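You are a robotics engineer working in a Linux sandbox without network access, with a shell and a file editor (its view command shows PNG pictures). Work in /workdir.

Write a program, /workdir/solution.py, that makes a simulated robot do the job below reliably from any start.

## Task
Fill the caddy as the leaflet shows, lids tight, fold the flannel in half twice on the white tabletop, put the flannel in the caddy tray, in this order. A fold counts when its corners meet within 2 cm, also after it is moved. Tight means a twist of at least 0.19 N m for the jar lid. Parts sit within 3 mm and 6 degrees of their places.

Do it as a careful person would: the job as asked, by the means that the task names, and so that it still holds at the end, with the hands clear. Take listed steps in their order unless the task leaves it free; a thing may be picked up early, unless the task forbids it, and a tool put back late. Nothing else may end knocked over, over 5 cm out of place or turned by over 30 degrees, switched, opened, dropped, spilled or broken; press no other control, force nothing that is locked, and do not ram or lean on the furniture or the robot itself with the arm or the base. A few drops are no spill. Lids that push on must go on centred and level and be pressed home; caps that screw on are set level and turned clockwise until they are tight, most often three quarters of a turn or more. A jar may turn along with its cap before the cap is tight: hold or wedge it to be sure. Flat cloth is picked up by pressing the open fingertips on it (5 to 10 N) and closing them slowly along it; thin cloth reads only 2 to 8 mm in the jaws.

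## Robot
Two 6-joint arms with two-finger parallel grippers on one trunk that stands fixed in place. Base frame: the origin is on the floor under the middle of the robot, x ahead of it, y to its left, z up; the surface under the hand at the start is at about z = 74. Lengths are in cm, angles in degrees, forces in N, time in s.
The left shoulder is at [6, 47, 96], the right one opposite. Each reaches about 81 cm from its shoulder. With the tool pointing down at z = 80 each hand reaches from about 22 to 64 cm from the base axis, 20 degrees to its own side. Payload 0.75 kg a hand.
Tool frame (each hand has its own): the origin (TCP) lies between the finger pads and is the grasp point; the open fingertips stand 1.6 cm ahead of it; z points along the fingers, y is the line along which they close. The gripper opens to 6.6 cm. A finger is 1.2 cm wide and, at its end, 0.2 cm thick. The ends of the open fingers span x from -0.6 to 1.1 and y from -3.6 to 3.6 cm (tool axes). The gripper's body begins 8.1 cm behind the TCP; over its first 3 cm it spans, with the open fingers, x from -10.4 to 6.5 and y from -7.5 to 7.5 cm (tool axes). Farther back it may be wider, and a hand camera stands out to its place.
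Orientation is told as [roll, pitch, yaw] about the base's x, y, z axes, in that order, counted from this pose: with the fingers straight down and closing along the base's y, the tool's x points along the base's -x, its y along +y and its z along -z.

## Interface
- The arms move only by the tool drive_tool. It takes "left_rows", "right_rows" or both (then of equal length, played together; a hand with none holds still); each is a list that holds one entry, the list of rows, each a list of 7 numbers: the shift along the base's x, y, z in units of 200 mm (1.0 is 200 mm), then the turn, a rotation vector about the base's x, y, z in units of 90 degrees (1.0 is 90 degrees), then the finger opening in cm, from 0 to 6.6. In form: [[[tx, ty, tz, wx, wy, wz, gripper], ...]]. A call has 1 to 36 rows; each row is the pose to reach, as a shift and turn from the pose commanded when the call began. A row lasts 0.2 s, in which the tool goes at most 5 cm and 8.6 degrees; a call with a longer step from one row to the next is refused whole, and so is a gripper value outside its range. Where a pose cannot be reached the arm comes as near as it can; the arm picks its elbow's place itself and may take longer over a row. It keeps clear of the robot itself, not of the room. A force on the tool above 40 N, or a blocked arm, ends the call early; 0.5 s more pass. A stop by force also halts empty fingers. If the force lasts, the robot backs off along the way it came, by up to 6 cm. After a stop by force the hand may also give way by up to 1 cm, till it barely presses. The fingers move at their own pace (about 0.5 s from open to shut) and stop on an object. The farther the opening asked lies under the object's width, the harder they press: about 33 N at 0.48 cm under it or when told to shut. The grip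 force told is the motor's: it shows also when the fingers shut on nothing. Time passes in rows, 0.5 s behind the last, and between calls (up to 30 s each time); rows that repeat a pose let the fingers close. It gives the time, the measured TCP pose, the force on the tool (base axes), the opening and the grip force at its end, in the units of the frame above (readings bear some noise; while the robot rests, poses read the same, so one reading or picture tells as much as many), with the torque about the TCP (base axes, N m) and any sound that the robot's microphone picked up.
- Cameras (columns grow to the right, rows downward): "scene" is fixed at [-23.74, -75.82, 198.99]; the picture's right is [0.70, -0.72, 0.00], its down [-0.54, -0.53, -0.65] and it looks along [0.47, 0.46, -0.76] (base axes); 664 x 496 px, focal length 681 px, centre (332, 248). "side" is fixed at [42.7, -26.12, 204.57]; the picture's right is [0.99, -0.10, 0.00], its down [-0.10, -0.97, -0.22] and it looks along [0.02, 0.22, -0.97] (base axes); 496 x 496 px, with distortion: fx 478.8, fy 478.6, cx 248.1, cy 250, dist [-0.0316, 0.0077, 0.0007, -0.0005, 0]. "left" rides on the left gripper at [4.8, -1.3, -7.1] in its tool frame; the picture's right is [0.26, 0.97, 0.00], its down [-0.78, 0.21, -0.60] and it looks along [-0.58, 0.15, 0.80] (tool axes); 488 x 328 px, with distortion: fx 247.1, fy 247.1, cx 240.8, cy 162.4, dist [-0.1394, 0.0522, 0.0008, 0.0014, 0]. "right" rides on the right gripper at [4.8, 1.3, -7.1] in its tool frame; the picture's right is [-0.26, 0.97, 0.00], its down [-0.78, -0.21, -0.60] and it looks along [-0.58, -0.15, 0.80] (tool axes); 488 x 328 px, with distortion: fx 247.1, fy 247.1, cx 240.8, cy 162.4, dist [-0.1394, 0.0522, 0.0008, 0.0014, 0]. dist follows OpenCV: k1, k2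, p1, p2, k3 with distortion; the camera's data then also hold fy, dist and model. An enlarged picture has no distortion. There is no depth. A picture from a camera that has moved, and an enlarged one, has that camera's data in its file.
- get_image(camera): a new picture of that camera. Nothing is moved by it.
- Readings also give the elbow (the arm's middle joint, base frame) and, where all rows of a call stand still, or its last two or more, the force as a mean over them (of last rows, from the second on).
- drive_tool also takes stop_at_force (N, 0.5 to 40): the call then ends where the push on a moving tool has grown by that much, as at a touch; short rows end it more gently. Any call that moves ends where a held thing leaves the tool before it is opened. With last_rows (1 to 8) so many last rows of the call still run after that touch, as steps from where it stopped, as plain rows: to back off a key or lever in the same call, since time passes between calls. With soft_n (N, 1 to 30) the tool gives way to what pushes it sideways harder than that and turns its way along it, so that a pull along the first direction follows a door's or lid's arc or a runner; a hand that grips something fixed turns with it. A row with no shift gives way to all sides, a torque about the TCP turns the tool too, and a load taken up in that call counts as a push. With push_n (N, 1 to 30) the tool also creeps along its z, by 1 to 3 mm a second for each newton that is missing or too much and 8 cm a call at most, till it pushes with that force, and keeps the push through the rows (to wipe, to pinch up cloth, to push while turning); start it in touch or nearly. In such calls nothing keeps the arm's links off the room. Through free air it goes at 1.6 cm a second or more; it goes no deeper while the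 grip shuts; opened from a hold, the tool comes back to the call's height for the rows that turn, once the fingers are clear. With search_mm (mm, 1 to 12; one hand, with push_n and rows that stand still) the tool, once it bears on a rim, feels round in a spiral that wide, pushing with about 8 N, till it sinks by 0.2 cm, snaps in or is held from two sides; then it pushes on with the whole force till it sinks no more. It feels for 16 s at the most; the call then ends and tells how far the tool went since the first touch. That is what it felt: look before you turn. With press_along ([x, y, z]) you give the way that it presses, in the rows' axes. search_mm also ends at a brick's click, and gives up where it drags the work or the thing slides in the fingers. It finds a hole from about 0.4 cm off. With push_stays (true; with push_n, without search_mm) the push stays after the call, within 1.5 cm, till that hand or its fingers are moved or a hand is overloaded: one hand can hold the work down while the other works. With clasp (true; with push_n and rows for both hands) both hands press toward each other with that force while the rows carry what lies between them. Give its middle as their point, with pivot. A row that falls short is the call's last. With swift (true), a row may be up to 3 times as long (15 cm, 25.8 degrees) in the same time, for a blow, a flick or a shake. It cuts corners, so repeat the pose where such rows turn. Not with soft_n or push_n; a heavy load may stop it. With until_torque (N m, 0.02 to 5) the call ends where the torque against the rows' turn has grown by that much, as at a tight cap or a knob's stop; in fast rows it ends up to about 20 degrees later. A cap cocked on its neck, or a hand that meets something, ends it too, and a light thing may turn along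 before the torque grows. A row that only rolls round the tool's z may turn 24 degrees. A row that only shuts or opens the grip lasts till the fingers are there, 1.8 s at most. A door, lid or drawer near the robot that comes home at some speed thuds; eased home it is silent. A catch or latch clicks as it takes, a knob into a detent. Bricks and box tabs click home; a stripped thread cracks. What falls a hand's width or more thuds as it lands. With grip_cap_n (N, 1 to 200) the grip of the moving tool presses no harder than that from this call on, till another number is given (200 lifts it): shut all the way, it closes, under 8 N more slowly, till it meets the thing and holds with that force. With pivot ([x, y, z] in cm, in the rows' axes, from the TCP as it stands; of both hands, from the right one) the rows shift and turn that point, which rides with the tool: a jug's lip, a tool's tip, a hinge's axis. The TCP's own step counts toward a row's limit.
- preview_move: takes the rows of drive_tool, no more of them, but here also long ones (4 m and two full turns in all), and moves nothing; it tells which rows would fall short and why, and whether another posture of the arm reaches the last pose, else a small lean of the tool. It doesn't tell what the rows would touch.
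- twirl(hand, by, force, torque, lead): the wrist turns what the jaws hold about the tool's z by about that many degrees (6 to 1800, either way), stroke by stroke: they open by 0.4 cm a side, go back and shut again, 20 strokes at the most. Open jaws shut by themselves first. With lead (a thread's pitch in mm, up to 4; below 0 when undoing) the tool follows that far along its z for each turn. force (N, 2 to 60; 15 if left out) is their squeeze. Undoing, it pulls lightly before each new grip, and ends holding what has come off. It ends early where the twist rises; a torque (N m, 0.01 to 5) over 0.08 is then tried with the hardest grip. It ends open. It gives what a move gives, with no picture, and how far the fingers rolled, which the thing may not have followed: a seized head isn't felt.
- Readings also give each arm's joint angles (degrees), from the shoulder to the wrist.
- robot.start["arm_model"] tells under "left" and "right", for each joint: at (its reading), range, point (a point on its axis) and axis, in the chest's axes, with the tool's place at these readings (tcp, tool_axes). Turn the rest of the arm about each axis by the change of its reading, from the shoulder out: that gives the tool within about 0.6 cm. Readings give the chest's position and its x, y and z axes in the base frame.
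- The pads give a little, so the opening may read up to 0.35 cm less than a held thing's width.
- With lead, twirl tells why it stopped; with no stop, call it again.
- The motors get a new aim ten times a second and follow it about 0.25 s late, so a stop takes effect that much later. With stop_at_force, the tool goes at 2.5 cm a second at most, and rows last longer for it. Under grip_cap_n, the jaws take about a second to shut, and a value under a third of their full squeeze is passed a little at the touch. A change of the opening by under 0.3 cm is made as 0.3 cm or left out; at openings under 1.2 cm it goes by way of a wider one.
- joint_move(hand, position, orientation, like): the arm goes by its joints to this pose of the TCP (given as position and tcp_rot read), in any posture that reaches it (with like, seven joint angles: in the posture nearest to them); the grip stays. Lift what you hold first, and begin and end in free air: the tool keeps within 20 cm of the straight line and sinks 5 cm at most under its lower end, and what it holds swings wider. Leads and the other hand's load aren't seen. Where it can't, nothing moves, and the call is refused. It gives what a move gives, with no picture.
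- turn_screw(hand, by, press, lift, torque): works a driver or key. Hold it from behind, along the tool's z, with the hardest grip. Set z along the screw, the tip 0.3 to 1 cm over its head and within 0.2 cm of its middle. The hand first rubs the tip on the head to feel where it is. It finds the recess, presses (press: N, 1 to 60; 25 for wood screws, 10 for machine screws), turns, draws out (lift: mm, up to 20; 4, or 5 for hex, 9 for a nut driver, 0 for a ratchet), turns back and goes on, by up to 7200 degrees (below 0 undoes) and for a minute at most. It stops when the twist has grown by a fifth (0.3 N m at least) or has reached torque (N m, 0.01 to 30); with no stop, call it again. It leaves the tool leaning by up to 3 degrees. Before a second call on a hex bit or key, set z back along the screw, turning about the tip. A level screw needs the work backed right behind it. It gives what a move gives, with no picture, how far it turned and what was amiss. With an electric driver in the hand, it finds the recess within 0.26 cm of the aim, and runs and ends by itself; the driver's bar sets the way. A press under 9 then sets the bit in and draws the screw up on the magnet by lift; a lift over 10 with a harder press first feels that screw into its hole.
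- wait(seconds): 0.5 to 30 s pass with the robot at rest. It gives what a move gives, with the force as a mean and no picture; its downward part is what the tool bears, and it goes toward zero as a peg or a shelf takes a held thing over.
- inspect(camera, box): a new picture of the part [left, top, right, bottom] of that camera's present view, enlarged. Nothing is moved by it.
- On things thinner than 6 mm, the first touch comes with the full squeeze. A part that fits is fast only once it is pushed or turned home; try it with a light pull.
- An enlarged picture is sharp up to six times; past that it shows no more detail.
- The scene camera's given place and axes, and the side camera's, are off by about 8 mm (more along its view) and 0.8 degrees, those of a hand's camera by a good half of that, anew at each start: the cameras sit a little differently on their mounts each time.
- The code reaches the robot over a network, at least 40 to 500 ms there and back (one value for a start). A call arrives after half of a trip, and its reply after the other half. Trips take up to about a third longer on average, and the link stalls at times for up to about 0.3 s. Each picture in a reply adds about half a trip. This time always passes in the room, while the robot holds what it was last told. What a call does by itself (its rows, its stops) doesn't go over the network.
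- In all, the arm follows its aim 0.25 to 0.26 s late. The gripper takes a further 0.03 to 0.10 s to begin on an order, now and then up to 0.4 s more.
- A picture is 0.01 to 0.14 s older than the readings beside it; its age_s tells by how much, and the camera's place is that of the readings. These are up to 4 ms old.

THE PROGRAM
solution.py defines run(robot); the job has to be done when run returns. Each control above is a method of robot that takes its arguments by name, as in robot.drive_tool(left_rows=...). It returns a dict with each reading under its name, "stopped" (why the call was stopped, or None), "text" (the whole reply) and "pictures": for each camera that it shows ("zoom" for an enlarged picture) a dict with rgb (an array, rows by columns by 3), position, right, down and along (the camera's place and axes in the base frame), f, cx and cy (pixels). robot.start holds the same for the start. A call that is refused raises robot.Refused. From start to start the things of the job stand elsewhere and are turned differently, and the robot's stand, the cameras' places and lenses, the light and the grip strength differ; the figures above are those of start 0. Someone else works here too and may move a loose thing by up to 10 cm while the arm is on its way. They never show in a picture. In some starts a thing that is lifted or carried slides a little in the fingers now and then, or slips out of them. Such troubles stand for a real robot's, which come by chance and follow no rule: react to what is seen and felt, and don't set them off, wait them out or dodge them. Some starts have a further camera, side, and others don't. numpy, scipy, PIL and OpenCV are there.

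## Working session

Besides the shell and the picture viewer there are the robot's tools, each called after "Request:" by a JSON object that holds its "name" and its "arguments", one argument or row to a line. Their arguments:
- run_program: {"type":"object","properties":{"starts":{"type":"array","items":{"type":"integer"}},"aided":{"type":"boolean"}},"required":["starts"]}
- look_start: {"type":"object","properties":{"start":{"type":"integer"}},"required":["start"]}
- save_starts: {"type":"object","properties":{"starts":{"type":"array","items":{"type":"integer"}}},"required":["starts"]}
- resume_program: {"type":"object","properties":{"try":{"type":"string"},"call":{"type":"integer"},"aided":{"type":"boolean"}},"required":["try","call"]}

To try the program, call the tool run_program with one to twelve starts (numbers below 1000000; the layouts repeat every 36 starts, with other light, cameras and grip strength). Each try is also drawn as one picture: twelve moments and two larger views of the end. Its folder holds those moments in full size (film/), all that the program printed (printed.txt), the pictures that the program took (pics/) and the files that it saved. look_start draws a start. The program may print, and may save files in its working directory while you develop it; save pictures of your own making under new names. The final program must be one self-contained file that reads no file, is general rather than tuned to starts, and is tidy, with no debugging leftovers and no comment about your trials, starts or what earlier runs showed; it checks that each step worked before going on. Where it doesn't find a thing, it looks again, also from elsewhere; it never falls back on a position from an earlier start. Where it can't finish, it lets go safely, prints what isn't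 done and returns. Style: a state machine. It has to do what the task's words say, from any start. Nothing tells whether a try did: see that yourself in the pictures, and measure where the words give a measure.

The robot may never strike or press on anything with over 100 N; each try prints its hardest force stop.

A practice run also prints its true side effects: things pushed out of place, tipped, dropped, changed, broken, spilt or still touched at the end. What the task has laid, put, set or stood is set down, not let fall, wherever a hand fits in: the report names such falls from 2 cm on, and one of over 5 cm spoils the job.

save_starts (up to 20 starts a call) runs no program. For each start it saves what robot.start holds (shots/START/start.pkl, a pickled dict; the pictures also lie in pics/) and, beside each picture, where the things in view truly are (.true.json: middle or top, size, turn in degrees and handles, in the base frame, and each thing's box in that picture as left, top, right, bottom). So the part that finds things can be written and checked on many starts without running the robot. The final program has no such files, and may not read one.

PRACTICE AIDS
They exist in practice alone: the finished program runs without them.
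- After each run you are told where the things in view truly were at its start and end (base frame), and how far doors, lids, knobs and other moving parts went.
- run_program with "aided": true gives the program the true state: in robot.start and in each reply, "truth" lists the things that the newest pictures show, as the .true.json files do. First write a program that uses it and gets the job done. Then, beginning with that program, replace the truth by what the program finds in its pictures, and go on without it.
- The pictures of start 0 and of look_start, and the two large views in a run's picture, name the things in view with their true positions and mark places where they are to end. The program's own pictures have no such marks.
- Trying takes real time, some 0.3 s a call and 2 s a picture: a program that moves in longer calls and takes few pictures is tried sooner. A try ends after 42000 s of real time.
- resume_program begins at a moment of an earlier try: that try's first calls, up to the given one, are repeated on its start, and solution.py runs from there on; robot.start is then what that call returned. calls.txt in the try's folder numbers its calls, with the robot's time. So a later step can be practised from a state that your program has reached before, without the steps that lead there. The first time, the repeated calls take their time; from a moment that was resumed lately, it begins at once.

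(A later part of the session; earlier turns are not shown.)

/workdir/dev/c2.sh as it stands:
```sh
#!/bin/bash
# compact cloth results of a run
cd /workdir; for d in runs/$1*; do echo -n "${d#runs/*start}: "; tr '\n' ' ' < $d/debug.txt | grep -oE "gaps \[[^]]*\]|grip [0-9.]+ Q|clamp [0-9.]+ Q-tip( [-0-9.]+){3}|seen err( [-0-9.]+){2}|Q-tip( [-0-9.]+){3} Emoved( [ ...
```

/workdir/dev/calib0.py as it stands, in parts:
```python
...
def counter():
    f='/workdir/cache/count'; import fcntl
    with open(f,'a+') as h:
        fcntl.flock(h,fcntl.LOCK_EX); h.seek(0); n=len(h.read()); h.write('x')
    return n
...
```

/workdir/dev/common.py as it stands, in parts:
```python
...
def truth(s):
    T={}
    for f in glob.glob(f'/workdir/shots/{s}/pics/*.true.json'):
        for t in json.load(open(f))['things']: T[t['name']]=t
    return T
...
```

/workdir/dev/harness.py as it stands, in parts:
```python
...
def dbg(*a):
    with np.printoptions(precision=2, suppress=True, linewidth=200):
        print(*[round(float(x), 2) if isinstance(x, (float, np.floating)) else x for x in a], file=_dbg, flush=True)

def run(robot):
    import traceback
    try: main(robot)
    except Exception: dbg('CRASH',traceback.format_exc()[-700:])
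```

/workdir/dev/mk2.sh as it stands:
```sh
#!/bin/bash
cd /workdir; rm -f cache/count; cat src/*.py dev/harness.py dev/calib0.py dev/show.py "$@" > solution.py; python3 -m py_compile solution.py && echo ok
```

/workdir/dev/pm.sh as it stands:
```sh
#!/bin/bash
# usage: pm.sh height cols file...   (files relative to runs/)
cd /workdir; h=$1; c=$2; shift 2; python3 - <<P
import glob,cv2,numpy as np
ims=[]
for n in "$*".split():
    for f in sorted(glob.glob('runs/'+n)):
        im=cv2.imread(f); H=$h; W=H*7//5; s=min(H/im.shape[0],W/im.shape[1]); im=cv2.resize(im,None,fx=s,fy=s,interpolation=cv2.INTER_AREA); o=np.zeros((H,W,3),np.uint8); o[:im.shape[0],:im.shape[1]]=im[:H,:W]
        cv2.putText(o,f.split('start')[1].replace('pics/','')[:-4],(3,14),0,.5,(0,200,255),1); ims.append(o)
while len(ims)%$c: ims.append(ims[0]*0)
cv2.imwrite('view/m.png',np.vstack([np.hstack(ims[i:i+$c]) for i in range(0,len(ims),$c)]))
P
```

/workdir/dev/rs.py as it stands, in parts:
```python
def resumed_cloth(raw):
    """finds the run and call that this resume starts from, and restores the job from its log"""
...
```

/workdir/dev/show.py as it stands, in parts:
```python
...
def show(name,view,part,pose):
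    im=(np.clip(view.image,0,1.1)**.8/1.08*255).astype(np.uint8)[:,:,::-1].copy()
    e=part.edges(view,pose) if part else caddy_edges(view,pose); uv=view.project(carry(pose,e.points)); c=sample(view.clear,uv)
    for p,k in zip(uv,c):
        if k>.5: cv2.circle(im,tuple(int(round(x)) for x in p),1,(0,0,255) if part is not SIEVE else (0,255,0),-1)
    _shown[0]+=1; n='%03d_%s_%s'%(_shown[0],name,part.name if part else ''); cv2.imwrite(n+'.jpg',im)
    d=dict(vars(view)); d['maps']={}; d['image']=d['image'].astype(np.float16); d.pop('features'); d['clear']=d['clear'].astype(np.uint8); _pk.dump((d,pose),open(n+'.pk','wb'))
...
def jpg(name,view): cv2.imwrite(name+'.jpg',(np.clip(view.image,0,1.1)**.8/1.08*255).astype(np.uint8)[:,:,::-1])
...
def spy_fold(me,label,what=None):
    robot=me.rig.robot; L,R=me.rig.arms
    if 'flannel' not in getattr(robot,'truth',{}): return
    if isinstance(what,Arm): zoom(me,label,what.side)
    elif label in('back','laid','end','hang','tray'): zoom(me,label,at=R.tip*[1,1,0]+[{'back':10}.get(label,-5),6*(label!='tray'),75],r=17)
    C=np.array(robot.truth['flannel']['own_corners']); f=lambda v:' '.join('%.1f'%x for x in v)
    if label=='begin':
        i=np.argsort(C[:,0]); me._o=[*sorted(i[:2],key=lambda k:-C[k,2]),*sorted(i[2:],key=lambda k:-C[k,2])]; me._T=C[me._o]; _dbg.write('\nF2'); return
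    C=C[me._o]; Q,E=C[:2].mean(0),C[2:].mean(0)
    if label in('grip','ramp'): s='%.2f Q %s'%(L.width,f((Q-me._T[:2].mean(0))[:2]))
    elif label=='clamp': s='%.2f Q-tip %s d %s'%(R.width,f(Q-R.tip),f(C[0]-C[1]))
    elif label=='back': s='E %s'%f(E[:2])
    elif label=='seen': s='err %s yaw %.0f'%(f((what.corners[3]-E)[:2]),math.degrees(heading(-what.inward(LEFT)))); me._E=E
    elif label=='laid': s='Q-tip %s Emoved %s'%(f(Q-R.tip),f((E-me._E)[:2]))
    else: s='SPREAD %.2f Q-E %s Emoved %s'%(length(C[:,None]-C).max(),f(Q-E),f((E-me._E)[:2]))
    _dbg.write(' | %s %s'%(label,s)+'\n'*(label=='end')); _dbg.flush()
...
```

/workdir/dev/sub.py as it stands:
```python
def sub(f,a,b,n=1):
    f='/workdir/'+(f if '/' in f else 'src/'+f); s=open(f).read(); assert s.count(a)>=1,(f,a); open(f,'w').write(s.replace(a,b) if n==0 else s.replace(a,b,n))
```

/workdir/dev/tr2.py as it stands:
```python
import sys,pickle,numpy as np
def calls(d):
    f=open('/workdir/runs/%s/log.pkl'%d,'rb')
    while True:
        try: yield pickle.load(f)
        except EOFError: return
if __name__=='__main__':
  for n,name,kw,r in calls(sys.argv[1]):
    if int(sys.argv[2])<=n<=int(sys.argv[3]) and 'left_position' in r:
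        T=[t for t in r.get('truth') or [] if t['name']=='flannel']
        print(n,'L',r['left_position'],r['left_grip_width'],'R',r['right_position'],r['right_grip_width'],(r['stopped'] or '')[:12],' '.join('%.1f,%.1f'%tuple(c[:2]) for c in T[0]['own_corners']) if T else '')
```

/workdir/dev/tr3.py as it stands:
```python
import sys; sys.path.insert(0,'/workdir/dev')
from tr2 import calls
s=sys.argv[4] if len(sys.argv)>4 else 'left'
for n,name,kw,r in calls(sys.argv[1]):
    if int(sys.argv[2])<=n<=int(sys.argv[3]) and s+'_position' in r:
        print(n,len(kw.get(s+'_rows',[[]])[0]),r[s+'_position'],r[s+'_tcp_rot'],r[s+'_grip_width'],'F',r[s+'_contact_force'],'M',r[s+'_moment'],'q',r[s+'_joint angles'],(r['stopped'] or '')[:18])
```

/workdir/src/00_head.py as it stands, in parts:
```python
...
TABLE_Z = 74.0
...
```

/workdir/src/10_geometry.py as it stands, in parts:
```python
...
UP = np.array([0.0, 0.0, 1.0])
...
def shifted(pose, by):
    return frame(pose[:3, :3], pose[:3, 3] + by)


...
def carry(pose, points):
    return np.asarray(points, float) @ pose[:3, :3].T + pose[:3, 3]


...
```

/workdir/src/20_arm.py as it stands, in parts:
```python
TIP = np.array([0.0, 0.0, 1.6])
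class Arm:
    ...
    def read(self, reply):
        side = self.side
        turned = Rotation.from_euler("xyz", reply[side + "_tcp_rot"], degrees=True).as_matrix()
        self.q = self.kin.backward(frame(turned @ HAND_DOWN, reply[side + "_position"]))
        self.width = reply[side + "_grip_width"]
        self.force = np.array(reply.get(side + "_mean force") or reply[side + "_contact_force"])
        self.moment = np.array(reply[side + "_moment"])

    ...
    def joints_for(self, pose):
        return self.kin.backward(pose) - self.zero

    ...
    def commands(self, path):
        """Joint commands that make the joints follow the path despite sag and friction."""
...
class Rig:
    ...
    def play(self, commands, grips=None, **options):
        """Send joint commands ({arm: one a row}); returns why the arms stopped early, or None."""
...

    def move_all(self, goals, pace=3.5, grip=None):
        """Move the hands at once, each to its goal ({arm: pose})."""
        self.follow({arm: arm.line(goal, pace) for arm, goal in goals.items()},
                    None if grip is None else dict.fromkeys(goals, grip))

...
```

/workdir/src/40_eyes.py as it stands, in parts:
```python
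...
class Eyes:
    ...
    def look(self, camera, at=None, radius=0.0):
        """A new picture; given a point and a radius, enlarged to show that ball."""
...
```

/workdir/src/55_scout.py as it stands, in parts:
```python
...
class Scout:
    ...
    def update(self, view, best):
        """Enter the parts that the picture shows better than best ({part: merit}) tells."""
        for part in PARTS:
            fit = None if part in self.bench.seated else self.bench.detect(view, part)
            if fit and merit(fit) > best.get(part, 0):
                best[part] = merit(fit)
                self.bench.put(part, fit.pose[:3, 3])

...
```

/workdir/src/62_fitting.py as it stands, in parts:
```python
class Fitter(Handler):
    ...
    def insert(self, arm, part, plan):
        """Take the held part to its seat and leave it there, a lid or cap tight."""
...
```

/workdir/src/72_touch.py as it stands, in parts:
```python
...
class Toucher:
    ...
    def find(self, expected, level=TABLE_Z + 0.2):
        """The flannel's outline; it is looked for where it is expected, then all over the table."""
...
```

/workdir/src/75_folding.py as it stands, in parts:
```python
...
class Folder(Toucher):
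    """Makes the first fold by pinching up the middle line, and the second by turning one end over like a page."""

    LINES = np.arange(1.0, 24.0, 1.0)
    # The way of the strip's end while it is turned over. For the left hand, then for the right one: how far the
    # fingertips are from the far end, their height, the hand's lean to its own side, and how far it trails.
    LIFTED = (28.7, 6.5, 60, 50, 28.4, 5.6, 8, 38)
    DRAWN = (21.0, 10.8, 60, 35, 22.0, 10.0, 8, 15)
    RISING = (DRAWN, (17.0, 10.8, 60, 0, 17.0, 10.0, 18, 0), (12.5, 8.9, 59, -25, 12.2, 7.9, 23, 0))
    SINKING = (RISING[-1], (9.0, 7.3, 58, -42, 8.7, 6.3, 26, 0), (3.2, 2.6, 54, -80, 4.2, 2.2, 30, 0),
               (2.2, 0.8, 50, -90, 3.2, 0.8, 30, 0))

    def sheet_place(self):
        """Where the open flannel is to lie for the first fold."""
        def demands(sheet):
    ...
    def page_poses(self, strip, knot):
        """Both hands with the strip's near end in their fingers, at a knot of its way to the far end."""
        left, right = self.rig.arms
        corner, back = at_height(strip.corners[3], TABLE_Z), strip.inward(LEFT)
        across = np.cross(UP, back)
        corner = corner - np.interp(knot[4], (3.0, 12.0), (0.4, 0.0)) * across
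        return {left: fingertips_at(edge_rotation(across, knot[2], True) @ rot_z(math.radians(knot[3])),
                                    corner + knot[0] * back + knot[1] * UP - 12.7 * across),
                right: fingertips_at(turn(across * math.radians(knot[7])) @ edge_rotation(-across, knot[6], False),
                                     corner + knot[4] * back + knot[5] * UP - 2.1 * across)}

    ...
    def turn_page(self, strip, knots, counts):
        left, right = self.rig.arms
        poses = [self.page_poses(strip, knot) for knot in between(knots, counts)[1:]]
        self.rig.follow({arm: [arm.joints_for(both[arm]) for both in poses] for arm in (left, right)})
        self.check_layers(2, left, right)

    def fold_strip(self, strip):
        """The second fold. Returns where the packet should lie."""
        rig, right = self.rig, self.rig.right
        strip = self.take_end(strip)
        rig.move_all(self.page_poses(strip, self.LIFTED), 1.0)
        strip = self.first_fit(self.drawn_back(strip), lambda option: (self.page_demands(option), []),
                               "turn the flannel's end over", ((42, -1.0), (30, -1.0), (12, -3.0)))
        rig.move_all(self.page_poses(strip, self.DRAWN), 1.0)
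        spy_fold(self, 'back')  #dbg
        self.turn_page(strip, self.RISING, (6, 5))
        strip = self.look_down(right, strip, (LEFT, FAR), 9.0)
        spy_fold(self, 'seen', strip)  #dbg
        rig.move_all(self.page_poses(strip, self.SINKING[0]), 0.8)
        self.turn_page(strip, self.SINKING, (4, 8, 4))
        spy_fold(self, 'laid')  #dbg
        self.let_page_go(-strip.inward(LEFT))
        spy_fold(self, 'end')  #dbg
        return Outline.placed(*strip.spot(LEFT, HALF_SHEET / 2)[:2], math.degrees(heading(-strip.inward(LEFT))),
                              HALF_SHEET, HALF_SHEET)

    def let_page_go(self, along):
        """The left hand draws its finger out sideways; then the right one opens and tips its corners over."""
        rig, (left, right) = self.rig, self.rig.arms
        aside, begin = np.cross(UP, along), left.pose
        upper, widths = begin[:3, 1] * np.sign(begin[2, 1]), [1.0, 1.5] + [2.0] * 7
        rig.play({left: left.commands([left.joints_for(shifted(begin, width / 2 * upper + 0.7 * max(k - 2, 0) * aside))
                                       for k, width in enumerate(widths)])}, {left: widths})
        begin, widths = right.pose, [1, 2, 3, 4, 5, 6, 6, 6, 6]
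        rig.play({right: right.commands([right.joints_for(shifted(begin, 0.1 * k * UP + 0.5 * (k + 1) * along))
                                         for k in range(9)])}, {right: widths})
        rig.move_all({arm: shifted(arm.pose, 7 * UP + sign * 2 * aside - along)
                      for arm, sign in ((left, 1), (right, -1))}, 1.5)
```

```bash
cd /workdir && grep -E '^>|CRASH' runs/133_*/debug.txt; dev/pm.sh 400 2 130_start3633/R.jpg 130_start3633/L.jpg 127_start3633/laid.jpg 127_start3633/end.jpg; python3 dev/tr3.py 132_start3633 1 8 right; dev/c2.sh 127; dev/c2.sh 125
```

```text
> v3 spread 6.35 Q-E [[-4.5, 0.7, 4.2], [-4.8, -0.1, 4.1]] E [0. 0.] low 0.89 0.65
> L spread 6.13 Q-E [[-4.1, -0.1, 4.2], [-4.5, -0.9, 4.0]] E [ 0.4 -0.2] low 0.92 0.2
> open spread 1.95 Q-E [[-0.5, -1.2, 0.1], [-0.6, -1.1, 1.3]] E [ 1.  -1.5] low 0.86 0.21
> wipe spread 1.79 Q-E [[-0.2, -1.4, 0.0], [-0.2, -1.4, 0.7]] E [ 2.8 -1.6] low 0.25 0.22
> end spread 1.72 Q-E [[-0.3, -1.3, 0.1], [-0.4, -1.4, 0.5]] E [ 3.  -2.6] low 6.18 6.09
5 0 [47.17, -4.01, 76.15] [-2.1, -27.7, 98.3] 0.21 F [-8.4, -4.5, 5.2] M [0.19, -0.11, -0.2] q [38.9, 53.9, 0.0, 66.2, 31.0, 47.6, -77.7] 
6 6 [51.17, -5.31, 76.41] [-1.3, -26.7, 96.5] 5.98 F [-14.0, -9.7, 2.8] M [0.18, -0.18, -0.13] q [35.6, 59.0, 0.0, 54.7, 27.8, 54.7, -74.6] 
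7 7 [51.38, -9.07, 82.23] [-0.5, -25.6, 94.8] 5.98 F [14.0, 8.3, -4.4] M [0.19, -0.19, -0.13] q [32.5, 49.0, 0.0, 62.4, 26.3, 58.4, -74.2] 
3602: TROUBLE 87|TROUBLE 119|TROUBLE 152|TROUBLE 184|
3605: TROUBLE 18|TROUBLE 387|TROUBLE 425|TROUBLE 462|TROUBLE 495|
3613: gaps [0.2 0.4]|grip 0.23 Q|clamp 0.23 Q-tip -2.5 -2.3 2.2|seen err -0.1 -0.1|Q-tip 0.4 -1.4 2.7 Emoved 1.2 0.8|end 1.41 Q-E 0.2 1.1 0.5|scoop 0.34|true 10.0 10.8 11.1 12.8|TRAY [ 1. -0.] (-1, 10, 0) |tray 1.63|
3614: gaps [0.1 0.5]|grip 0.23 Q|clamp 0.21 Q-tip -2.4 -3.4 2.2|seen err -1.0 -0.6|Q-tip 0.5 -3.1 3.1 Emoved 0.5 0.3|end 2.19 Q-E -0.1 -1.5 0.4|scoop 0.35|true 9.7 10.6 10.1 10.9|TRAY [1. 0.] (-1, 10, 0) |tray 1.51|
3617: gaps [0.5 0.6]|grip 0.25 Q|clamp 0.25 Q-tip -1.9 -1.5 2.1|seen err -0.6 -0.5|Q-tip 0.9 -0.6 2.6 Emoved 1.5 1.2|end 1.52 Q-E -0.8 0.9 0.5|scoop 0.45|true 9.2 9.9 11.1 11.0|TRAY [-1. 0.] (-1, 10, 0) |tray 1.53|
3624: TROUBLE 157|gaps [0.5 0.5]|grip 0.22 Q|clamp 0.24 Q-tip -2.8 -2.8 2.3|seen err -0.1 0.6|Q-tip 0.2 -2.4 2.9 Emoved 0.4 0.3|end 1.58 Q-E 0.6 1.2 0.5|scoop 0.31|true 9.8 10.4 10.7 10.6|TRAY [-1. 0.] (-1, 10, 0) |tray 1.48|
3628: gaps [0.6 0.7]|grip 0.26 Q|clamp 0.24 Q-tip -3.0 -1.6 2.4|seen err 0.3 -0.3|Q-tip 0.0 -1.3 3.0 Emoved 1.0 0.6|end 1.12 Q-E 0.1 0.8 0.5|TROUBLE 499|scoop 0.32|true 9.8 10.7 11.1 10.9|TRAY [-1. -0.] (-1, 10, 0) |tray 1.03|
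3633: gaps [0.5 0.5]|grip 0.26 Q|clamp 0.21 Q-tip -3.0 -2.4 2.6|seen err 0.1 -0.1|Q-tip 0.1 -1.9 3.1 Emoved 1.3 1.2|end 2.14 Q-E -0.5 -1.7 0.9|scoop 0.44|true 8.4 10.4 10.2 10.2|TRAY [ 1. -0.] (-1, 10, 0) |tray 2.45|
3604: gaps [0.4 0.5]|grip 0.26 Q|clamp 0.23 Q-tip -2.4 -2.8 2.0|seen err -0.3 0.3|Q-tip 0.4 -2.0 2.6 Emoved 1.6 1.6|end 1.64 Q-E -0.6 -0.8 0.8|scoop 0.44|true 8.9 10.2 10.8 11.3|TRAY [-1. 0.] (-1, 10, 0) |tray 1.11|
3605: TROUBLE 405|TROUBLE 440|TROUBLE 475|TROUBLE 512|
3611: gaps [0.4 0.6]|grip 0.26 Q|clamp 0.23 Q-tip -2.9 -2.5 2.0|seen err 0.3 0.6|Q-tip -0.1 -2.2 2.5 Emoved 1.5 0.9|end 1.27 Q-E -0.5 0.8 0.5|scoop 0.38|true 9.7 10.4 11.1 11.0|TRAY [-1. -0.] (-1, 10, 0) |tray 1.33|
3612: gaps [0.5 0.5]|grip 0.25 Q|clamp 0.23 Q-tip -2.8 -2.5 2.4|seen err -0.1 0.1|Q-tip 0.2 -1.8 3.0 Emoved 1.0 0.7|end 1.35 Q-E -0.6 -0.5 0.5|TROUBLE 528|scoop 0.39|true 9.1 9.9 10.8 10.7|TRAY [-1. 0.] (-1, 10, 0) |tray 1.24|
3613: TROUBLE 126|TROUBLE 134|TROUBLE 180|TROUBLE 232|TROUBLE 285|TROUBLE 339|
3614: TROUBLE 57|TROUBLE 96|TROUBLE 121|TROUBLE 146|
```

View /workdir/view/m.png

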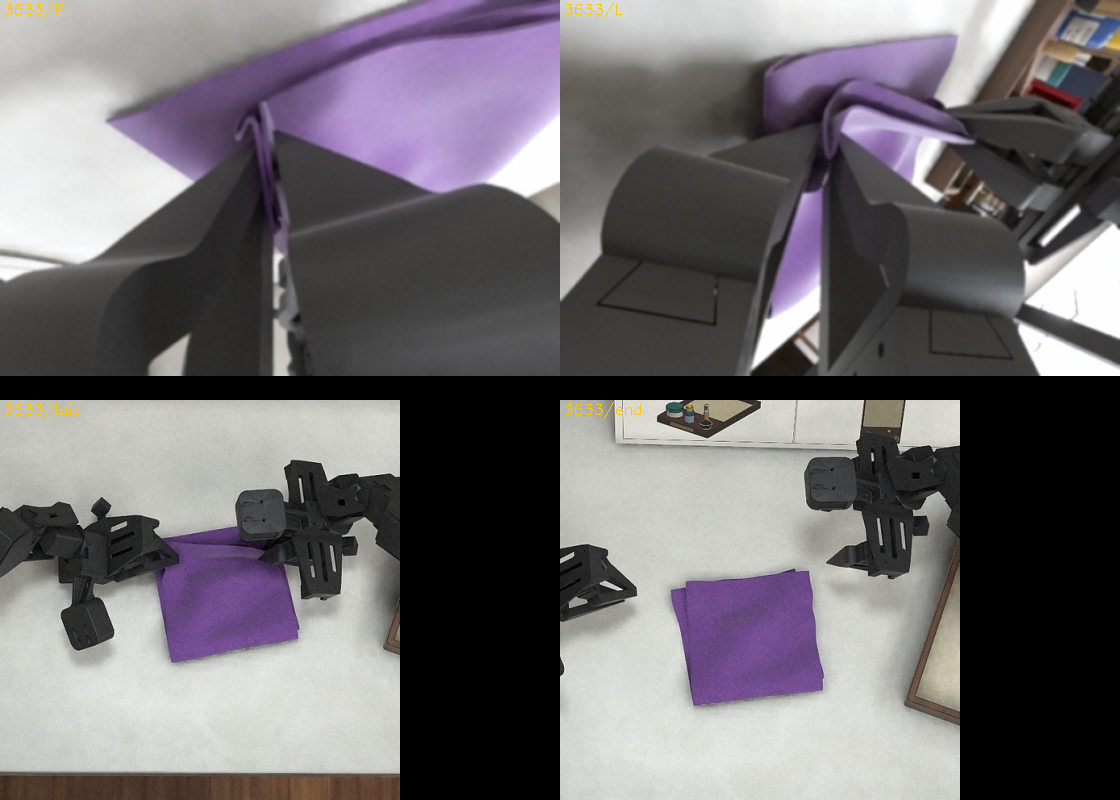

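```bash
cd /workdir && dev/pm.sh 280 3 127_start3613/clamp.jpg 127_start3614/clamp.jpg 127_start3617/clamp.jpg 127_start3624/clamp.jpg 127_start3628/clamp.jpg 127_start3633/clamp.jpg 127_start3614/back.jpg 127_start3617/back.jpg 127_start3633/back.jpg; cat dev/exp75.py dev/fl.py
```

```text
def main(raw):
    robot,job=resumed_cloth(raw); job.TRIES=2; job.run()
import pickle,sys,glob
for d in sorted(glob.glob('/workdir/runs/%s*'%sys.argv[1])):
    f=open(d+'/log.pkl','rb')
    try:
        while True:
            k,name,kw,e=pickle.load(f)
            if [r[6] for r in kw.get('left_rows',[[]])[0]]==[1.0,1.5]+[2.0]*7: print(d[14:],'laid',k-1,end='; ')
    except EOFError: pass
```

View /workdir/view/m.png

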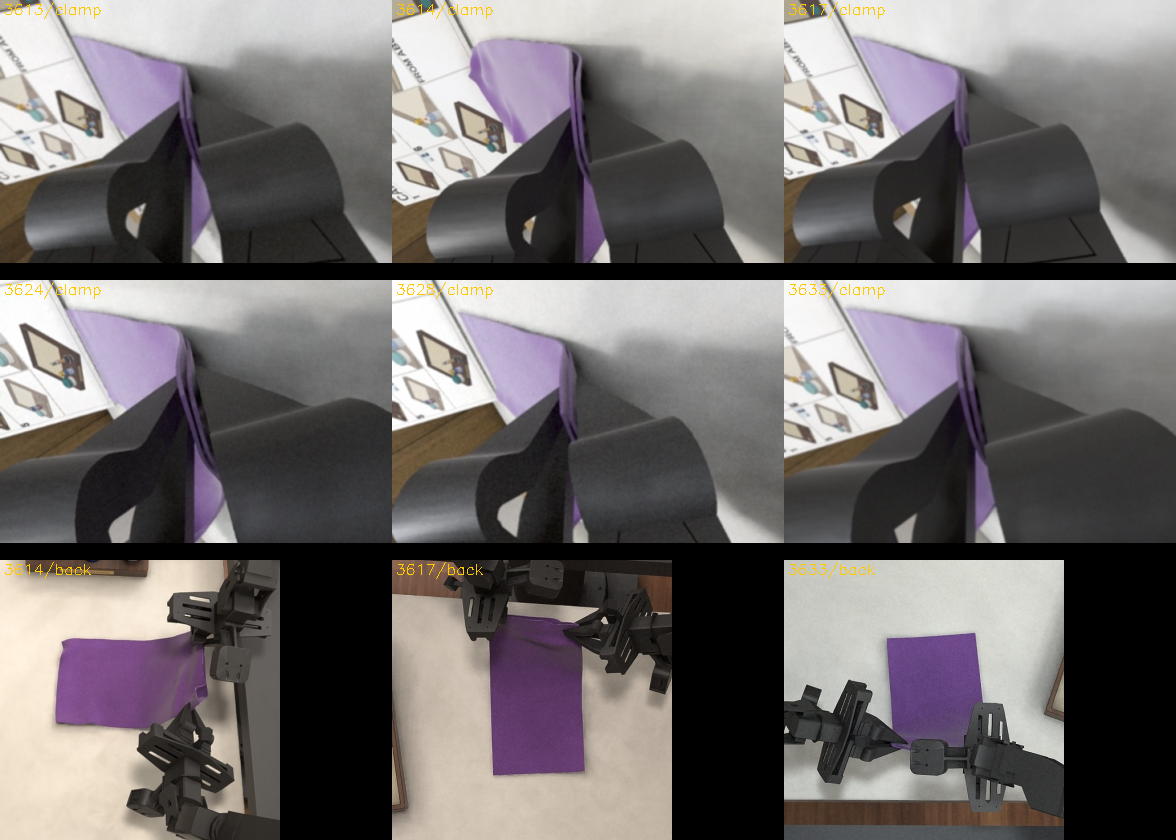

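```bash
cd /workdir && for d in runs/125_start36{04,11,12} runs/127_start36{13,14,17,24,28,33}; do echo $d; grep -E "^SEEN [0-9]+ 1" $d/debug.txt | tail -1 | cut -c1-120; sed -n '/^F2/,/end SPREAD/p' $d/debug.txt | tr '\n' ' ' | sed -E 's/SCOOP [a-z]+ [-0-9.]+ [-0-9.]+//g; s/SLID ([a-z]+) \[[^]]*\]/SLID/g; s/ +/ /g' | cut -c1-480; echo; done
```

```text
runs/125_start3604
SEEN 472 1 [ 48.9   2.1 -90.6] [29.7 14.9 29.5 14.7] [1. 1. 1. 1.] true gaps [0.4 0.5]
F2SLID [ 0.08 0.05 -0.02] | grip 0.26 Q -0.2 0.5 | ramp 0.26 Q -0.2 1.2SLID [ 0.01 -0.16 -0.02] | clamp 0.23 Q-tip -2.4 -2.8 2.0 d 0.0 -0.2 0.2 | back E 51.4 -3.3DOWN right [0. 0. 0.31 1. ] [1.46 0.82 0.88 2.18] | seen err -0.3 0.3 yaw 6 | laid Q-tip 0.4 -2.0 2.6 Emoved 1.6 1.6 | end SPREAD 1.64 Q-E -0.6 -0.8 0.8 Emoved 2.8 0.8 

runs/125_start3611
SEEN 464 1 [ 48.8  -0.1 -91.8] [29.9 14.9 29.6 14.7] [1.  1.  0.9 0.3] true gaps [0.4 0.6]
F2SLID [-0.13 0. -0.1 ] | grip 0.26 Q -0.1 0.4 | ramp 0.26 Q -0.2 1.4SLID [-0.05 -0.12 0.04] | clamp 0.23 Q-tip -2.9 -2.5 2.0 d 0.0 -0.3 0.1 | back E 50.5 -4.9DOWN right [0. 0. 0.31 1. ] [1.49 0.89 1.07 2.34] | seen err 0.3 0.6 yaw 3 | laid Q-tip -0.1 -2.2 2.5 Emoved 1.5 0.9 | end SPREAD 1.27 Q-E -0.5 0.8 0.5 Emoved 2.3 0.2 

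runs/125_start3612
SEEN 482 1 [ 48.8   4.  -90.4] [29.8 14.9 29.9 14.7] [1.  1.  0.9 0.7] true gaps [0.5 0.5]
F2SLID [-0.11 -0.15 -0.01] | grip 0.25 Q -0.2 0.5 | ramp 0.25 Q -0.2 1.4SLID [ 0.02 -0.17 -0.06] | clamp 0.23 Q-tip -2.8 -2.5 2.4 d 0.1 -0.2 0.1 | back E 49.0 -2.2DOWN right [0. 0. 0.25 1. ] [3.16 2.56 1.46 1.31] | seen err -0.1 0.1 yaw 5 | laid Q-tip 0.2 -1.8 3.0 Emoved 1.0 0.7 | end SPREAD 1.35 Q-E -0.6 -0.5 0.5 Emoved 2.7 -0.2 

runs/127_start3613
SEEN 444 1 [ 49.1   0.9 -89.9] [29.8 14.9 29.9 14.7] [1.  1.  1.  0.5] true gaps [0.2 0.4]
F2SLID [-0.08 0.07 -0.09] | grip 0.23 Q -0.1 0.2 | ramp 0.23 Q -0.5 1.3SLID [ 0.05 -0.09 -0.07] | clamp 0.23 Q-tip -2.5 -2.3 2.2 d 0.0 -0.1 0.2 | back E 51.1 -3.6DOWN right [0. 0. 0.31 1. ] [1.96 1.16 1.02 2.68] | seen err -0.1 -0.1 yaw 7 | laid Q-tip 0.4 -1.4 2.7 Emoved 1.2 0.8 | end SPREAD 1.41 Q-E 0.2 1.1 0.5 Emoved 2.3 -0.2 

runs/127_start3614
SEEN 455 1 [ 49.2   8.2 -85.6] [27.9 14.8 32.2 15. ] [0.9 1.  0.8 0.7] true gaps [0.1 0.5]
F2SLID [-0.14 0.1 -0.1 ] | grip 0.23 Q -0.2 -1.0 | ramp 0.23 Q -0.5 0.3SLID [ 0.1 -0.11 0.04] | clamp 0.21 Q-tip -2.4 -3.4 2.2 d 0.0 -0.3 0.2 | back E 45.5 3.0DOWN right [0.12 0. 0.31 0.94] [1.72 2.12 0.14 1.47] | seen err -1.0 -0.6 yaw -9 | laid Q-tip 0.5 -3.1 3.1 Emoved 0.5 0.3 | end SPREAD 2.19 Q-E -0.1 -1.5 0.4 Emoved 1.5 -0.4 

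runs/127_start3617
SEEN 493 1 [ 49.2  -0.2 -90.4] [30.  14.7 30.  14.7] [1.  1.  1.  0.5] true gaps [0.5 0.6]
F2SLID [-0.64 -0.65 0.01] | grip 0.25 Q -0.1 0.2 | ramp 0.25 Q -0.4 1.5SLID [ 0.21 -0.2 0.01] | clamp 0.25 Q-tip -1.9 -1.5 2.1 d 0.1 -0.3 0.2 | back E 51.7 -4.4DOWN right [0. 0. 0.31 1. ] [2.18 1.81 0.72 2.49] | seen err -0.6 -0.5 yaw 6 | laid Q-tip 0.9 -0.6 2.6 Emoved 1.5 1.2 | end SPREAD 1.52 Q-E -0.8 0.9 0.5 Emoved 2.5 0.2 

runs/127_start3624
SEEN 506 1 [ 48.5   5.  -91.6] [29.3 14.8 28.8 14.7] [1.  1.  1.  0.8] true gaps [0.5 0.5]
F2SLID [-0.14 0.07 -0.06] | grip 0.22 Q -0.1 -0.1 | ramp 0.22 Q -0.5 1.2SLID [-0.05 -0.23 0.06] | clamp 0.24 Q-tip -2.8 -2.8 2.3 d 0.1 -0.4 0.1 | back E 48.6 -0.6DOWN right [0. 0. 0.31 1. ] [2.1 1.54 0.64 1.99] | seen err -0.1 0.6 yaw 0 | laid Q-tip 0.2 -2.4 2.9 Emoved 0.4 0.3 | end SPREAD 1.58 Q-E 0.6 1.2 0.5 Emoved 1.2 -0.6 

runs/127_start3628
SEEN 453 1 [ 49.2   3.6 -91.4] [30.2 15.  30.  14.7] [1.  1.  1.  0.9] true gaps [0.6 0.7]
F2SLID [-0.11 0.13 0.01] | grip 0.26 Q -0.1 0.3 | ramp 0.26 Q -0.1 1.3SLID [-0.01 -0.1 0.01] | clamp 0.24 Q-tip -3.0 -1.6 2.4 d -0.1 -0.4 0.2 | back E 50.3 -1.4DOWN right [0. 0. 0.31 1. ] [1.98 1.35 0.75 1.86] | seen err 0.3 -0.3 yaw 4 | laid Q-tip 0.0 -1.3 3.0 Emoved 1.0 0.6 | end SPREAD 1.12 Q-E 0.1 0.8 0.5 Emoved 2.6 -0.5 

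runs/127_start3633
SEEN 537 1 [ 49.   -0.  -91.6] [30.2 14.9 29.8 14.8] [1.  1.  0.9 0.9] true gaps [0.5 0.5]
F2SLID [-0.15 -0.07 -0.02] | grip 0.26 Q -0.1 0.2 | ramp 0.26 Q -0.1 1.0SLID [-0.09 -0.13 -0.13] | clamp 0.21 Q-tip -3.0 -2.4 2.6 d -0.1 -0.3 0.2 | back E 50.3 -5.5DOWN right [0. 0. 0.31 1. ] [2.63 1.74 1.58 1.55] | seen err 0.1 -0.1 yaw 5 | laid Q-tip 0.1 -1.9 3.1 Emoved 1.3 1.2 | end SPREAD 2.14 Q-E -0.5 -1.7 0.9 Emoved 2.2 0.9 
```

```bash
cd /workdir && python3 dev/tr3.py 127_start3633 557 565 right | cut -c1-110; python3 dev/tr3.py 127_start3633 557 565 left | cut -c1-110; echo; python3 dev/tr3.py 127_start3613 464 472 right | cut -c1-110;  python3 dev/tr3.py 127_start3613 464 472 left | cut -c1-110; cat dev/tr3.py
```

```text
557 11 [37.87, -4.51, 83.44] [-2.5, -21.0, 91.6] 0.21 F [-5.4, -2.1, 1.9] M [-0.22, 0.16, 0.12] q [48.5, 33.6,
559 7 [37.56, -4.56, 83.39] [-2.3, -21.1, 98.4] 0.21 F [-5.0, 0.4, 0.6] M [0.11, -0.23, -0.09] q [47.9, 34.1, 
560 16 [46.36, -3.27, 76.15] [-2.0, -27.8, 99.1] 0.21 F [-10.9, -3.6, 4.3] M [0.1, -0.12, -0.17] q [39.9, 53.8
562 0 [47.13, -4.01, 76.15] [-2.0, -27.7, 98.3] 0.21 F [-8.0, -5.3, 4.8] M [0.17, -0.16, -0.2] q [38.9, 53.9, 
563 9 [52.85, -4.75, 76.63] [-2.0, -27.3, 96.7] 5.98 F [-14.8, -10.3, 3.5] M [0.14, -0.19, -0.15] q [35.0, 62.
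564 7 [53.14, -7.88, 83.38] [-1.9, -27.0, 95.4] 5.98 F [15.8, 11.3, -4.6] M [0.17, -0.18, -0.12] q [32.4, 52.0
557 11 [38.0, 7.04, 83.57] [34.6, 50.5, 127.7] 0.23 F [-7.4, -0.2, 3.2] M [0.1, -0.16, 0.23] q [34.7, 34.1, 0.
559 7 [36.71, 7.09, 83.74] [35.1, 51.0, 135.9] 0.23 F [7.9, -8.9, -6.0] M [-0.22, 0.01, -0.21] q [37.7, 30.6, 
560 16 [46.12, 7.72, 75.65] [49.3, -0.1, -177.9] 0.26 F [-7.9, 0.6, 7.4] M [-0.34, 0.08, -0.2] q [31.4, 49.0, 
562 9 [46.65, 12.21, 76.12] [48.6, -0.7, -176.6] 2.0 F [8.7, -5.2, -8.2] M [0.21, -0.15, 0.04] q [26.4, 45.9, 
563 0 [46.63, 12.22, 76.16] [48.7, -0.7, -176.6] 2.0 F [8.0, -4.2, -7.0] M [0.21, -0.15, 0.08] q [26.4, 45.8, 
564 7 [46.4, 14.97, 82.79] [47.9, -1.4, -175.3] 2.0 F [8.4, -4.3, -6.8] M [0.04, -0.11, 0.23] q [23.6, 34.4, 0

464 11 [38.27, -3.91, 83.32] [-3.3, -21.6, 96.1] 0.23 F [-6.6, -2.8, 1.3] M [-0.16, 0.1, 0.11] q [48.2, 35.0, 
466 7 [38.5, -2.77, 83.2] [-3.7, -21.9, 102.5] 0.23 F [-8.0, -3.6, 0.7] M [0.19, -0.16, -0.09] q [48.1, 37.5, 
467 16 [47.31, -1.15, 76.24] [-4.2, -28.3, 102.8] 0.27 F [-12.0, -5.9, 6.8] M [0.1, -0.12, -0.13] q [40.9, 57.
469 0 [48.02, -1.76, 76.27] [-4.3, -28.3, 102.0] 0.27 F [-9.5, -6.2, 5.8] M [0.19, -0.11, -0.18] q [40.0, 57.8
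470 9 [53.73, -2.38, 76.67] [-4.4, -27.7, 100.2] 6.0 F [-16.3, -11.7, 2.4] M [0.14, -0.16, -0.13] q [36.4, 69.
471 7 [54.27, -5.69, 83.04] [-3.9, -27.1, 98.8] 6.0 F [18.6, 12.8, -3.6] M [0.03, -0.12, -0.05] q [33.6, 58.1,
464 11 [38.05, 7.38, 83.93] [32.8, 51.6, 128.8] 0.23 F [-7.2, 0.7, 2.9] M [0.01, -0.07, 0.14] q [35.0, 32.4, 0
466 7 [36.93, 8.5, 84.15] [32.4, 52.5, 135.8] 0.23 F [8.7, -9.1, -5.7] M [-0.24, -0.01, -0.19] q [36.8, 28.4, 
467 16 [46.76, 9.98, 75.95] [49.4, 1.5, -175.5] 0.27 F [-7.4, 0.8, 5.6] M [-0.2, -0.02, -0.07] q [29.2, 46.9, 
469 9 [47.05, 14.08, 76.45] [49.2, 0.9, -174.6] 2.05 F [9.2, -5.1, -8.4] M [0.18, -0.09, 0.07] q [24.4, 44.1, 
470 0 [47.01, 14.11, 76.47] [49.2, 1.1, -174.8] 2.05 F [7.9, -4.0, -6.3] M [0.05, 0.01, -0.06] q [24.4, 44.0, 
471 7 [46.44, 16.66, 83.07] [48.5, 0.5, -174.1] 2.05 F [9.9, -4.1, -7.0] M [-0.05, 0.01, 0.01] q [21.8, 32.5, 
import sys; sys.path.insert(0,'/workdir/dev')
from tr2 import calls
s=sys.argv[4] if len(sys.argv)>4 else 'left'
for n,name,kw,r in calls(sys.argv[1]):
    if int(sys.argv[2])<=n<=int(sys.argv[3]) and s+'_position' in r:
        print(n,len(kw.get(s+'_rows',[[]])[0]),r[s+'_position'],r[s+'_tcp_rot'],r[s+'_grip_width'],'F',r[s+'_contact_force'],'M',r[s+'_moment'],'q',r[s+'_joint angles'],(r['stopped'] or '')[:18])
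```

```bash
cd /workdir && python3 - <<'E'
import sys; sys.path.insert(0,'dev')
from sub import sub
sub('src/20_arm.py','''    def move_all(self, goals, pace=3.5, grip=None):''','''    def move_all(self, goals, pace=3.5, grip=None, touching=False):''')
sub('src/20_arm.py','''None if grip is None else dict.fromkeys(goals, grip))''','''None if grip is None else dict.fromkeys(goals, grip), touching)''')
f='src/75_folding.py'
sub(f,'''        corner = corner - np.interp(knot[4], (3.0, 12.0), (0.4, 0.0)) * across
''','')
sub(f,'- 12.7 * across','- self.GRIPS[0] * across')
sub(f,'- 2.1 * across','- self.GRIPS[1] * across')
sub(f,'''    LIFTED = (''','''    GRIPS = (12.7, 2.1)
    RISE, WIPE = 0.25, 9
    LIFTED = (''')
sub(f,'''for both in poses] for arm in (left, right)})''','''for both in poses] for arm in (left, right)}, touching=True)''')
sub(f,'''self.LIFTED), 1.0)''','''self.LIFTED), 1.0, touching=True)''')
sub(f,'''self.DRAWN), 1.0)''','''self.DRAWN), 1.0, touching=True)''')
sub(f,'''self.SINKING[0]), 0.8)''','''self.SINKING[0]), 0.8, touching=True)''')
sub(f,'''        spy_fold(self, 'laid')  #dbg''','''        spy_fold(self, 'laid', self.page_poses(strip, self.SINKING[-1]))  #dbg''')
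sub(f,'''{left: widths})
        begin, widths = right.pose, [1, 2, 3, 4, 5, 6, 6, 6, 6]
        rig.play({right: right.commands([right.joints_for(shifted(begin, 0.1 * k * UP + 0.5 * (k + 1) * along))
                                         for k in range(9)])}, {right: widths})
''','''{left: widths})
        spy_fold(self, 'L')  #dbg
        begin, widths = right.pose, [1, 2, 3, 4, 5, 6]
        rig.play({right: right.commands([right.joints_for(shifted(begin, self.RISE * min(k, 5) * UP + 0.5 * (k + 1) * along))
                                         for k in range(self.WIPE)])}, {right: widths})
        spy_fold(self, 'R')  #dbg
''')
f='dev/show.py'
sub(f,"""    C=np.array(robot.truth['flannel']['own_corners']); f=lambda v:' '.join('%.1f'%x for x in v)
    if label=='begin':""","""    elif label in('L','R','mid'): me.eyes.look('right')
    C=np.array(robot.truth['flannel']['own_corners']); f=lambda v:' '.join('%.1f'%x for x in v)
    if label=='begin':""")
sub(f,"""    elif label=='laid': s='Q-tip %s Emoved %s'%(f(Q-R.tip),f((E-me._E)[:2]))
""","""    elif label in('laid','mid'): s='Q-tip %s Emoved %s missL %s missR %s'%(f(Q-R.tip),f((E-me._E)[:2]),*(f(a.tip-carry(what[a],TIP)) for a in (L,R))); me._R=R.tip
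    elif label in 'LR': s='Q-E %s Em %s Rm %s'%(f(Q-E),f((E-me._E)[:2]),f(R.tip-me._R))
""")
E
cat > dev/exp82.py <<'E'
def main(raw):
    robot,job=resumed_cloth(raw); F=job.folder; v=counter(); var=eval(open('/workdir/cache/var').read())[v]; dbg('VAR',var); vars(F).update(var)
    strip=F.find(job.flannel,TABLE_Z+0.25)
    packet=F.fold_strip(strip); packet=F.find(packet,TABLE_Z+0.4); jpg('packet',job.eyes.look('left'))
    if var.get('stow'): job.flannel=packet; job.folds=2; job.drags=0; job.TRIES=2; job.run()
E
cat > cache/var <<'E'
[dict(),dict(GRIPS=(12.3,2.4)),dict(GRIPS=(12.1,2.7))]
E
cat > dev/f6.sh <<'E'
#!/bin/bash
cd /workdir; for r in "$@"; do for d in runs/${r}_*; do echo -n "${d#runs/} "; grep -hE '^VAR|CRASH|Error|TROUBLE' $d/debug.txt | cut -c1-200; sed -n '/^F2/,/end SPREAD/p' $d/debug.txt | tr '\n' ' ' | sed -E 's/.*\| clamp/clamp/; s/\| back[^|]*//; s/DOWN [a-z]+ \[[^]]*\] \[[^]]*\]//g; s/ +/ /g' | cut -c1-600; echo; grep -ho 'tray SPREAD.*' $d/debug.txt; done; done
E
chmod +x dev/f6.sh; dev/mk2.sh dev/rs.py dev/exp82.py
```

```text
ok
```

Request:
{"name": "resume_program", "arguments": {
  "try": "127_start3633",
  "call": 537,
  "aided": true
}}

```text
start 3633: the program ran to its end; ended at 960 s after 40 calls; force stops 0; side effects: none; picture: runs/134_start3633/film.png
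truly, at the start (base frame, cm): caddy middle [46.9, -31.1, 75.5], turned 70.0 degrees; soaking jar middle [32.6, 27.9, 76.8], turned -9.0 degrees; ring sieve middle [32.9, 40.0, 76.3], turned 20.0 degrees; silver wash bottle middle [48.6, 54.3, 78.5], turned 135.0 degrees; eye loupe middle [44.2, 34.2, 76.2], turned -122.0 degrees; ring brush middle [26.3, 32.2, 78.5], turned -59.0 degrees; jar lid middle [54.0, 41.6, 74.7], turned 42.0 degrees; bottle cap middle [50.0, 23.3, 75.0], turned -127.0 degrees; flannel middle [47.0, 6.3, 74.2], its own corners [[30.8, 19.1, 74.1], [33.6, -9.3, 74.3], [63.2, -6.6, 74.1], [60.5, 21.9, 74.1]], 97% lying open; white tabletop top [56.2, 7.5, 74.0], turned -90.0 degrees; caddy tray top [42.6, -29.5, 74.8], turned 70.0 degrees
truly, at the end (base frame, cm): caddy middle [46.9, -31.1, 75.5], turned 70.0 degrees; soaking jar middle [54.1, -40.4, 77.6], turned 21.0 degrees; ring sieve middle [54.2, -40.4, 77.5], turned -77.0 degrees; silver wash bottle middle [58.4, -34.5, 79.3], turned 55.0 degrees; eye loupe middle [60.8, -28.2, 77.0], turned 38.0 degrees; ring brush middle [54.9, -29.7, 79.3], turned -179.0 degrees; jar lid middle [54.1, -40.4, 80.0], turned 141.0 degrees; bottle cap middle [58.4, -34.5, 83.4], turned 178.0 degrees; flannel middle [43.0, 0.8, 74.5], its own corners [[50.5, -5.1, 74.1], [50.4, -5.8, 74.8], [51.0, -5.2, 74.4], [50.5, -5.3, 74.3]], 26% lying open; white tabletop top [56.2, 7.5, 74.0], turned -90.0 degrees; caddy tray top [42.6, -29.5, 74.8], turned 70.0 degrees
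```

Request:
{"name": "resume_program", "arguments": {
  "try": "127_start3633",
  "call": 537,
  "aided": true
}}

```text
start 3633: the program ran to its end; ended at 960 s after 40 calls; force stops 0; side effects: none; picture: runs/135_start3633/film.png
truly, at the start (base frame, cm): caddy middle [46.9, -31.1, 75.5], turned 70.0 degrees; soaking jar middle [32.6, 27.9, 76.8], turned -9.0 degrees; ring sieve middle [32.9, 40.0, 76.3], turned 20.0 degrees; silver wash bottle middle [48.6, 54.3, 78.5], turned 135.0 degrees; eye loupe middle [44.2, 34.2, 76.2], turned -122.0 degrees; ring brush middle [26.3, 32.2, 78.5], turned -59.0 degrees; jar lid middle [54.0, 41.6, 74.7], turned 42.0 degrees; bottle cap middle [50.0, 23.3, 75.0], turned -127.0 degrees; flannel middle [47.0, 6.3, 74.2], its own corners [[30.8, 19.1, 74.1], [33.6, -9.3, 74.3], [63.2, -6.6, 74.1], [60.5, 21.9, 74.1]], 97% lying open; white tabletop top [56.2, 7.5, 74.0], turned -90.0 degrees; caddy tray top [42.6, -29.5, 74.8], turned 70.0 degrees
truly, at the end (base frame, cm): caddy middle [46.9, -31.1, 75.5], turned 70.0 degrees; soaking jar middle [54.1, -40.4, 77.6], turned 21.0 degrees; silver wash bottle middle [58.4, -34.5, 79.3], turned 55.0 degrees; eye loupe middle [60.8, -28.2, 77.0], turned 38.0 degrees; ring brush middle [54.9, -29.7, 79.3], turned -179.0 degrees; jar lid middle [54.1, -40.4, 80.0], turned 141.0 degrees; bottle cap middle [58.4, -34.5, 83.4], turned 178.0 degrees; flannel middle [43.4, 0.9, 74.4], its own corners [[51.3, -4.8, 74.1], [50.9, -5.5, 74.9], [51.3, -4.7, 74.5], [51.4, -5.2, 74.3]], 26% lying open; white tabletop top [56.2, 7.5, 74.0], turned -90.0 degrees; caddy tray top [42.6, -29.5, 74.8], turned 70.0 degrees
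```

```bash
cd /workdir; ls runs | tail -n 300 | grep -E '^13[4-9]'; dev/f6.sh 13[5-9]
```

```text
134_start3633
135_start3633
135_start3633 VAR {'GRIPS': (12.3, 2.4)}
clamp 0.23 Q-tip -3.0 -2.0 2.6 d 0.0 -0.4 0.2 | seen err 0.0 -0.2 yaw 5 | laid Q-tip 0.1 -2.0 3.1 Emoved 0.5 0.6 missL -0.4 -0.5 -0.0 missR -0.5 0.6 0.4 | L Q-E -4.2 -0.3 4.0 Em 0.7 0.6 Rm 0.3 -0.2 0.0 | R Q-E -0.2 -0.1 0.5 Em 0.7 0.5 Rm 4.6 0.2 1.1 | end SPREAD 1.14 Q-E -0.2 -0.1 0.5 Emoved 0.7 0.5 
```

```bash
cd /workdir && dev/f6.sh 134; dev/pm.sh 400 2 134_start3633/laid.jpg 134_start3633/packet.jpg 135_start3633/laid.jpg 135_start3633/packet.jpg
```

```text
134_start3633 VAR {}
clamp 0.23 Q-tip -3.0 -2.4 2.6 d 0.0 -0.3 0.2 | seen err 0.0 -0.2 yaw 6 | laid Q-tip 0.2 -2.1 3.1 Emoved 0.0 0.4 missL -0.5 -0.9 0.1 missR -0.6 0.9 0.3 | L Q-E -3.7 -0.4 3.9 Em 0.2 0.3 Rm 0.4 -0.3 -0.0 | R Q-E 0.2 -0.3 0.4 Em 0.2 0.2 Rm 4.6 0.2 1.0 | end SPREAD 0.99 Q-E 0.2 -0.3 0.4 Emoved 0.2 0.2 
```

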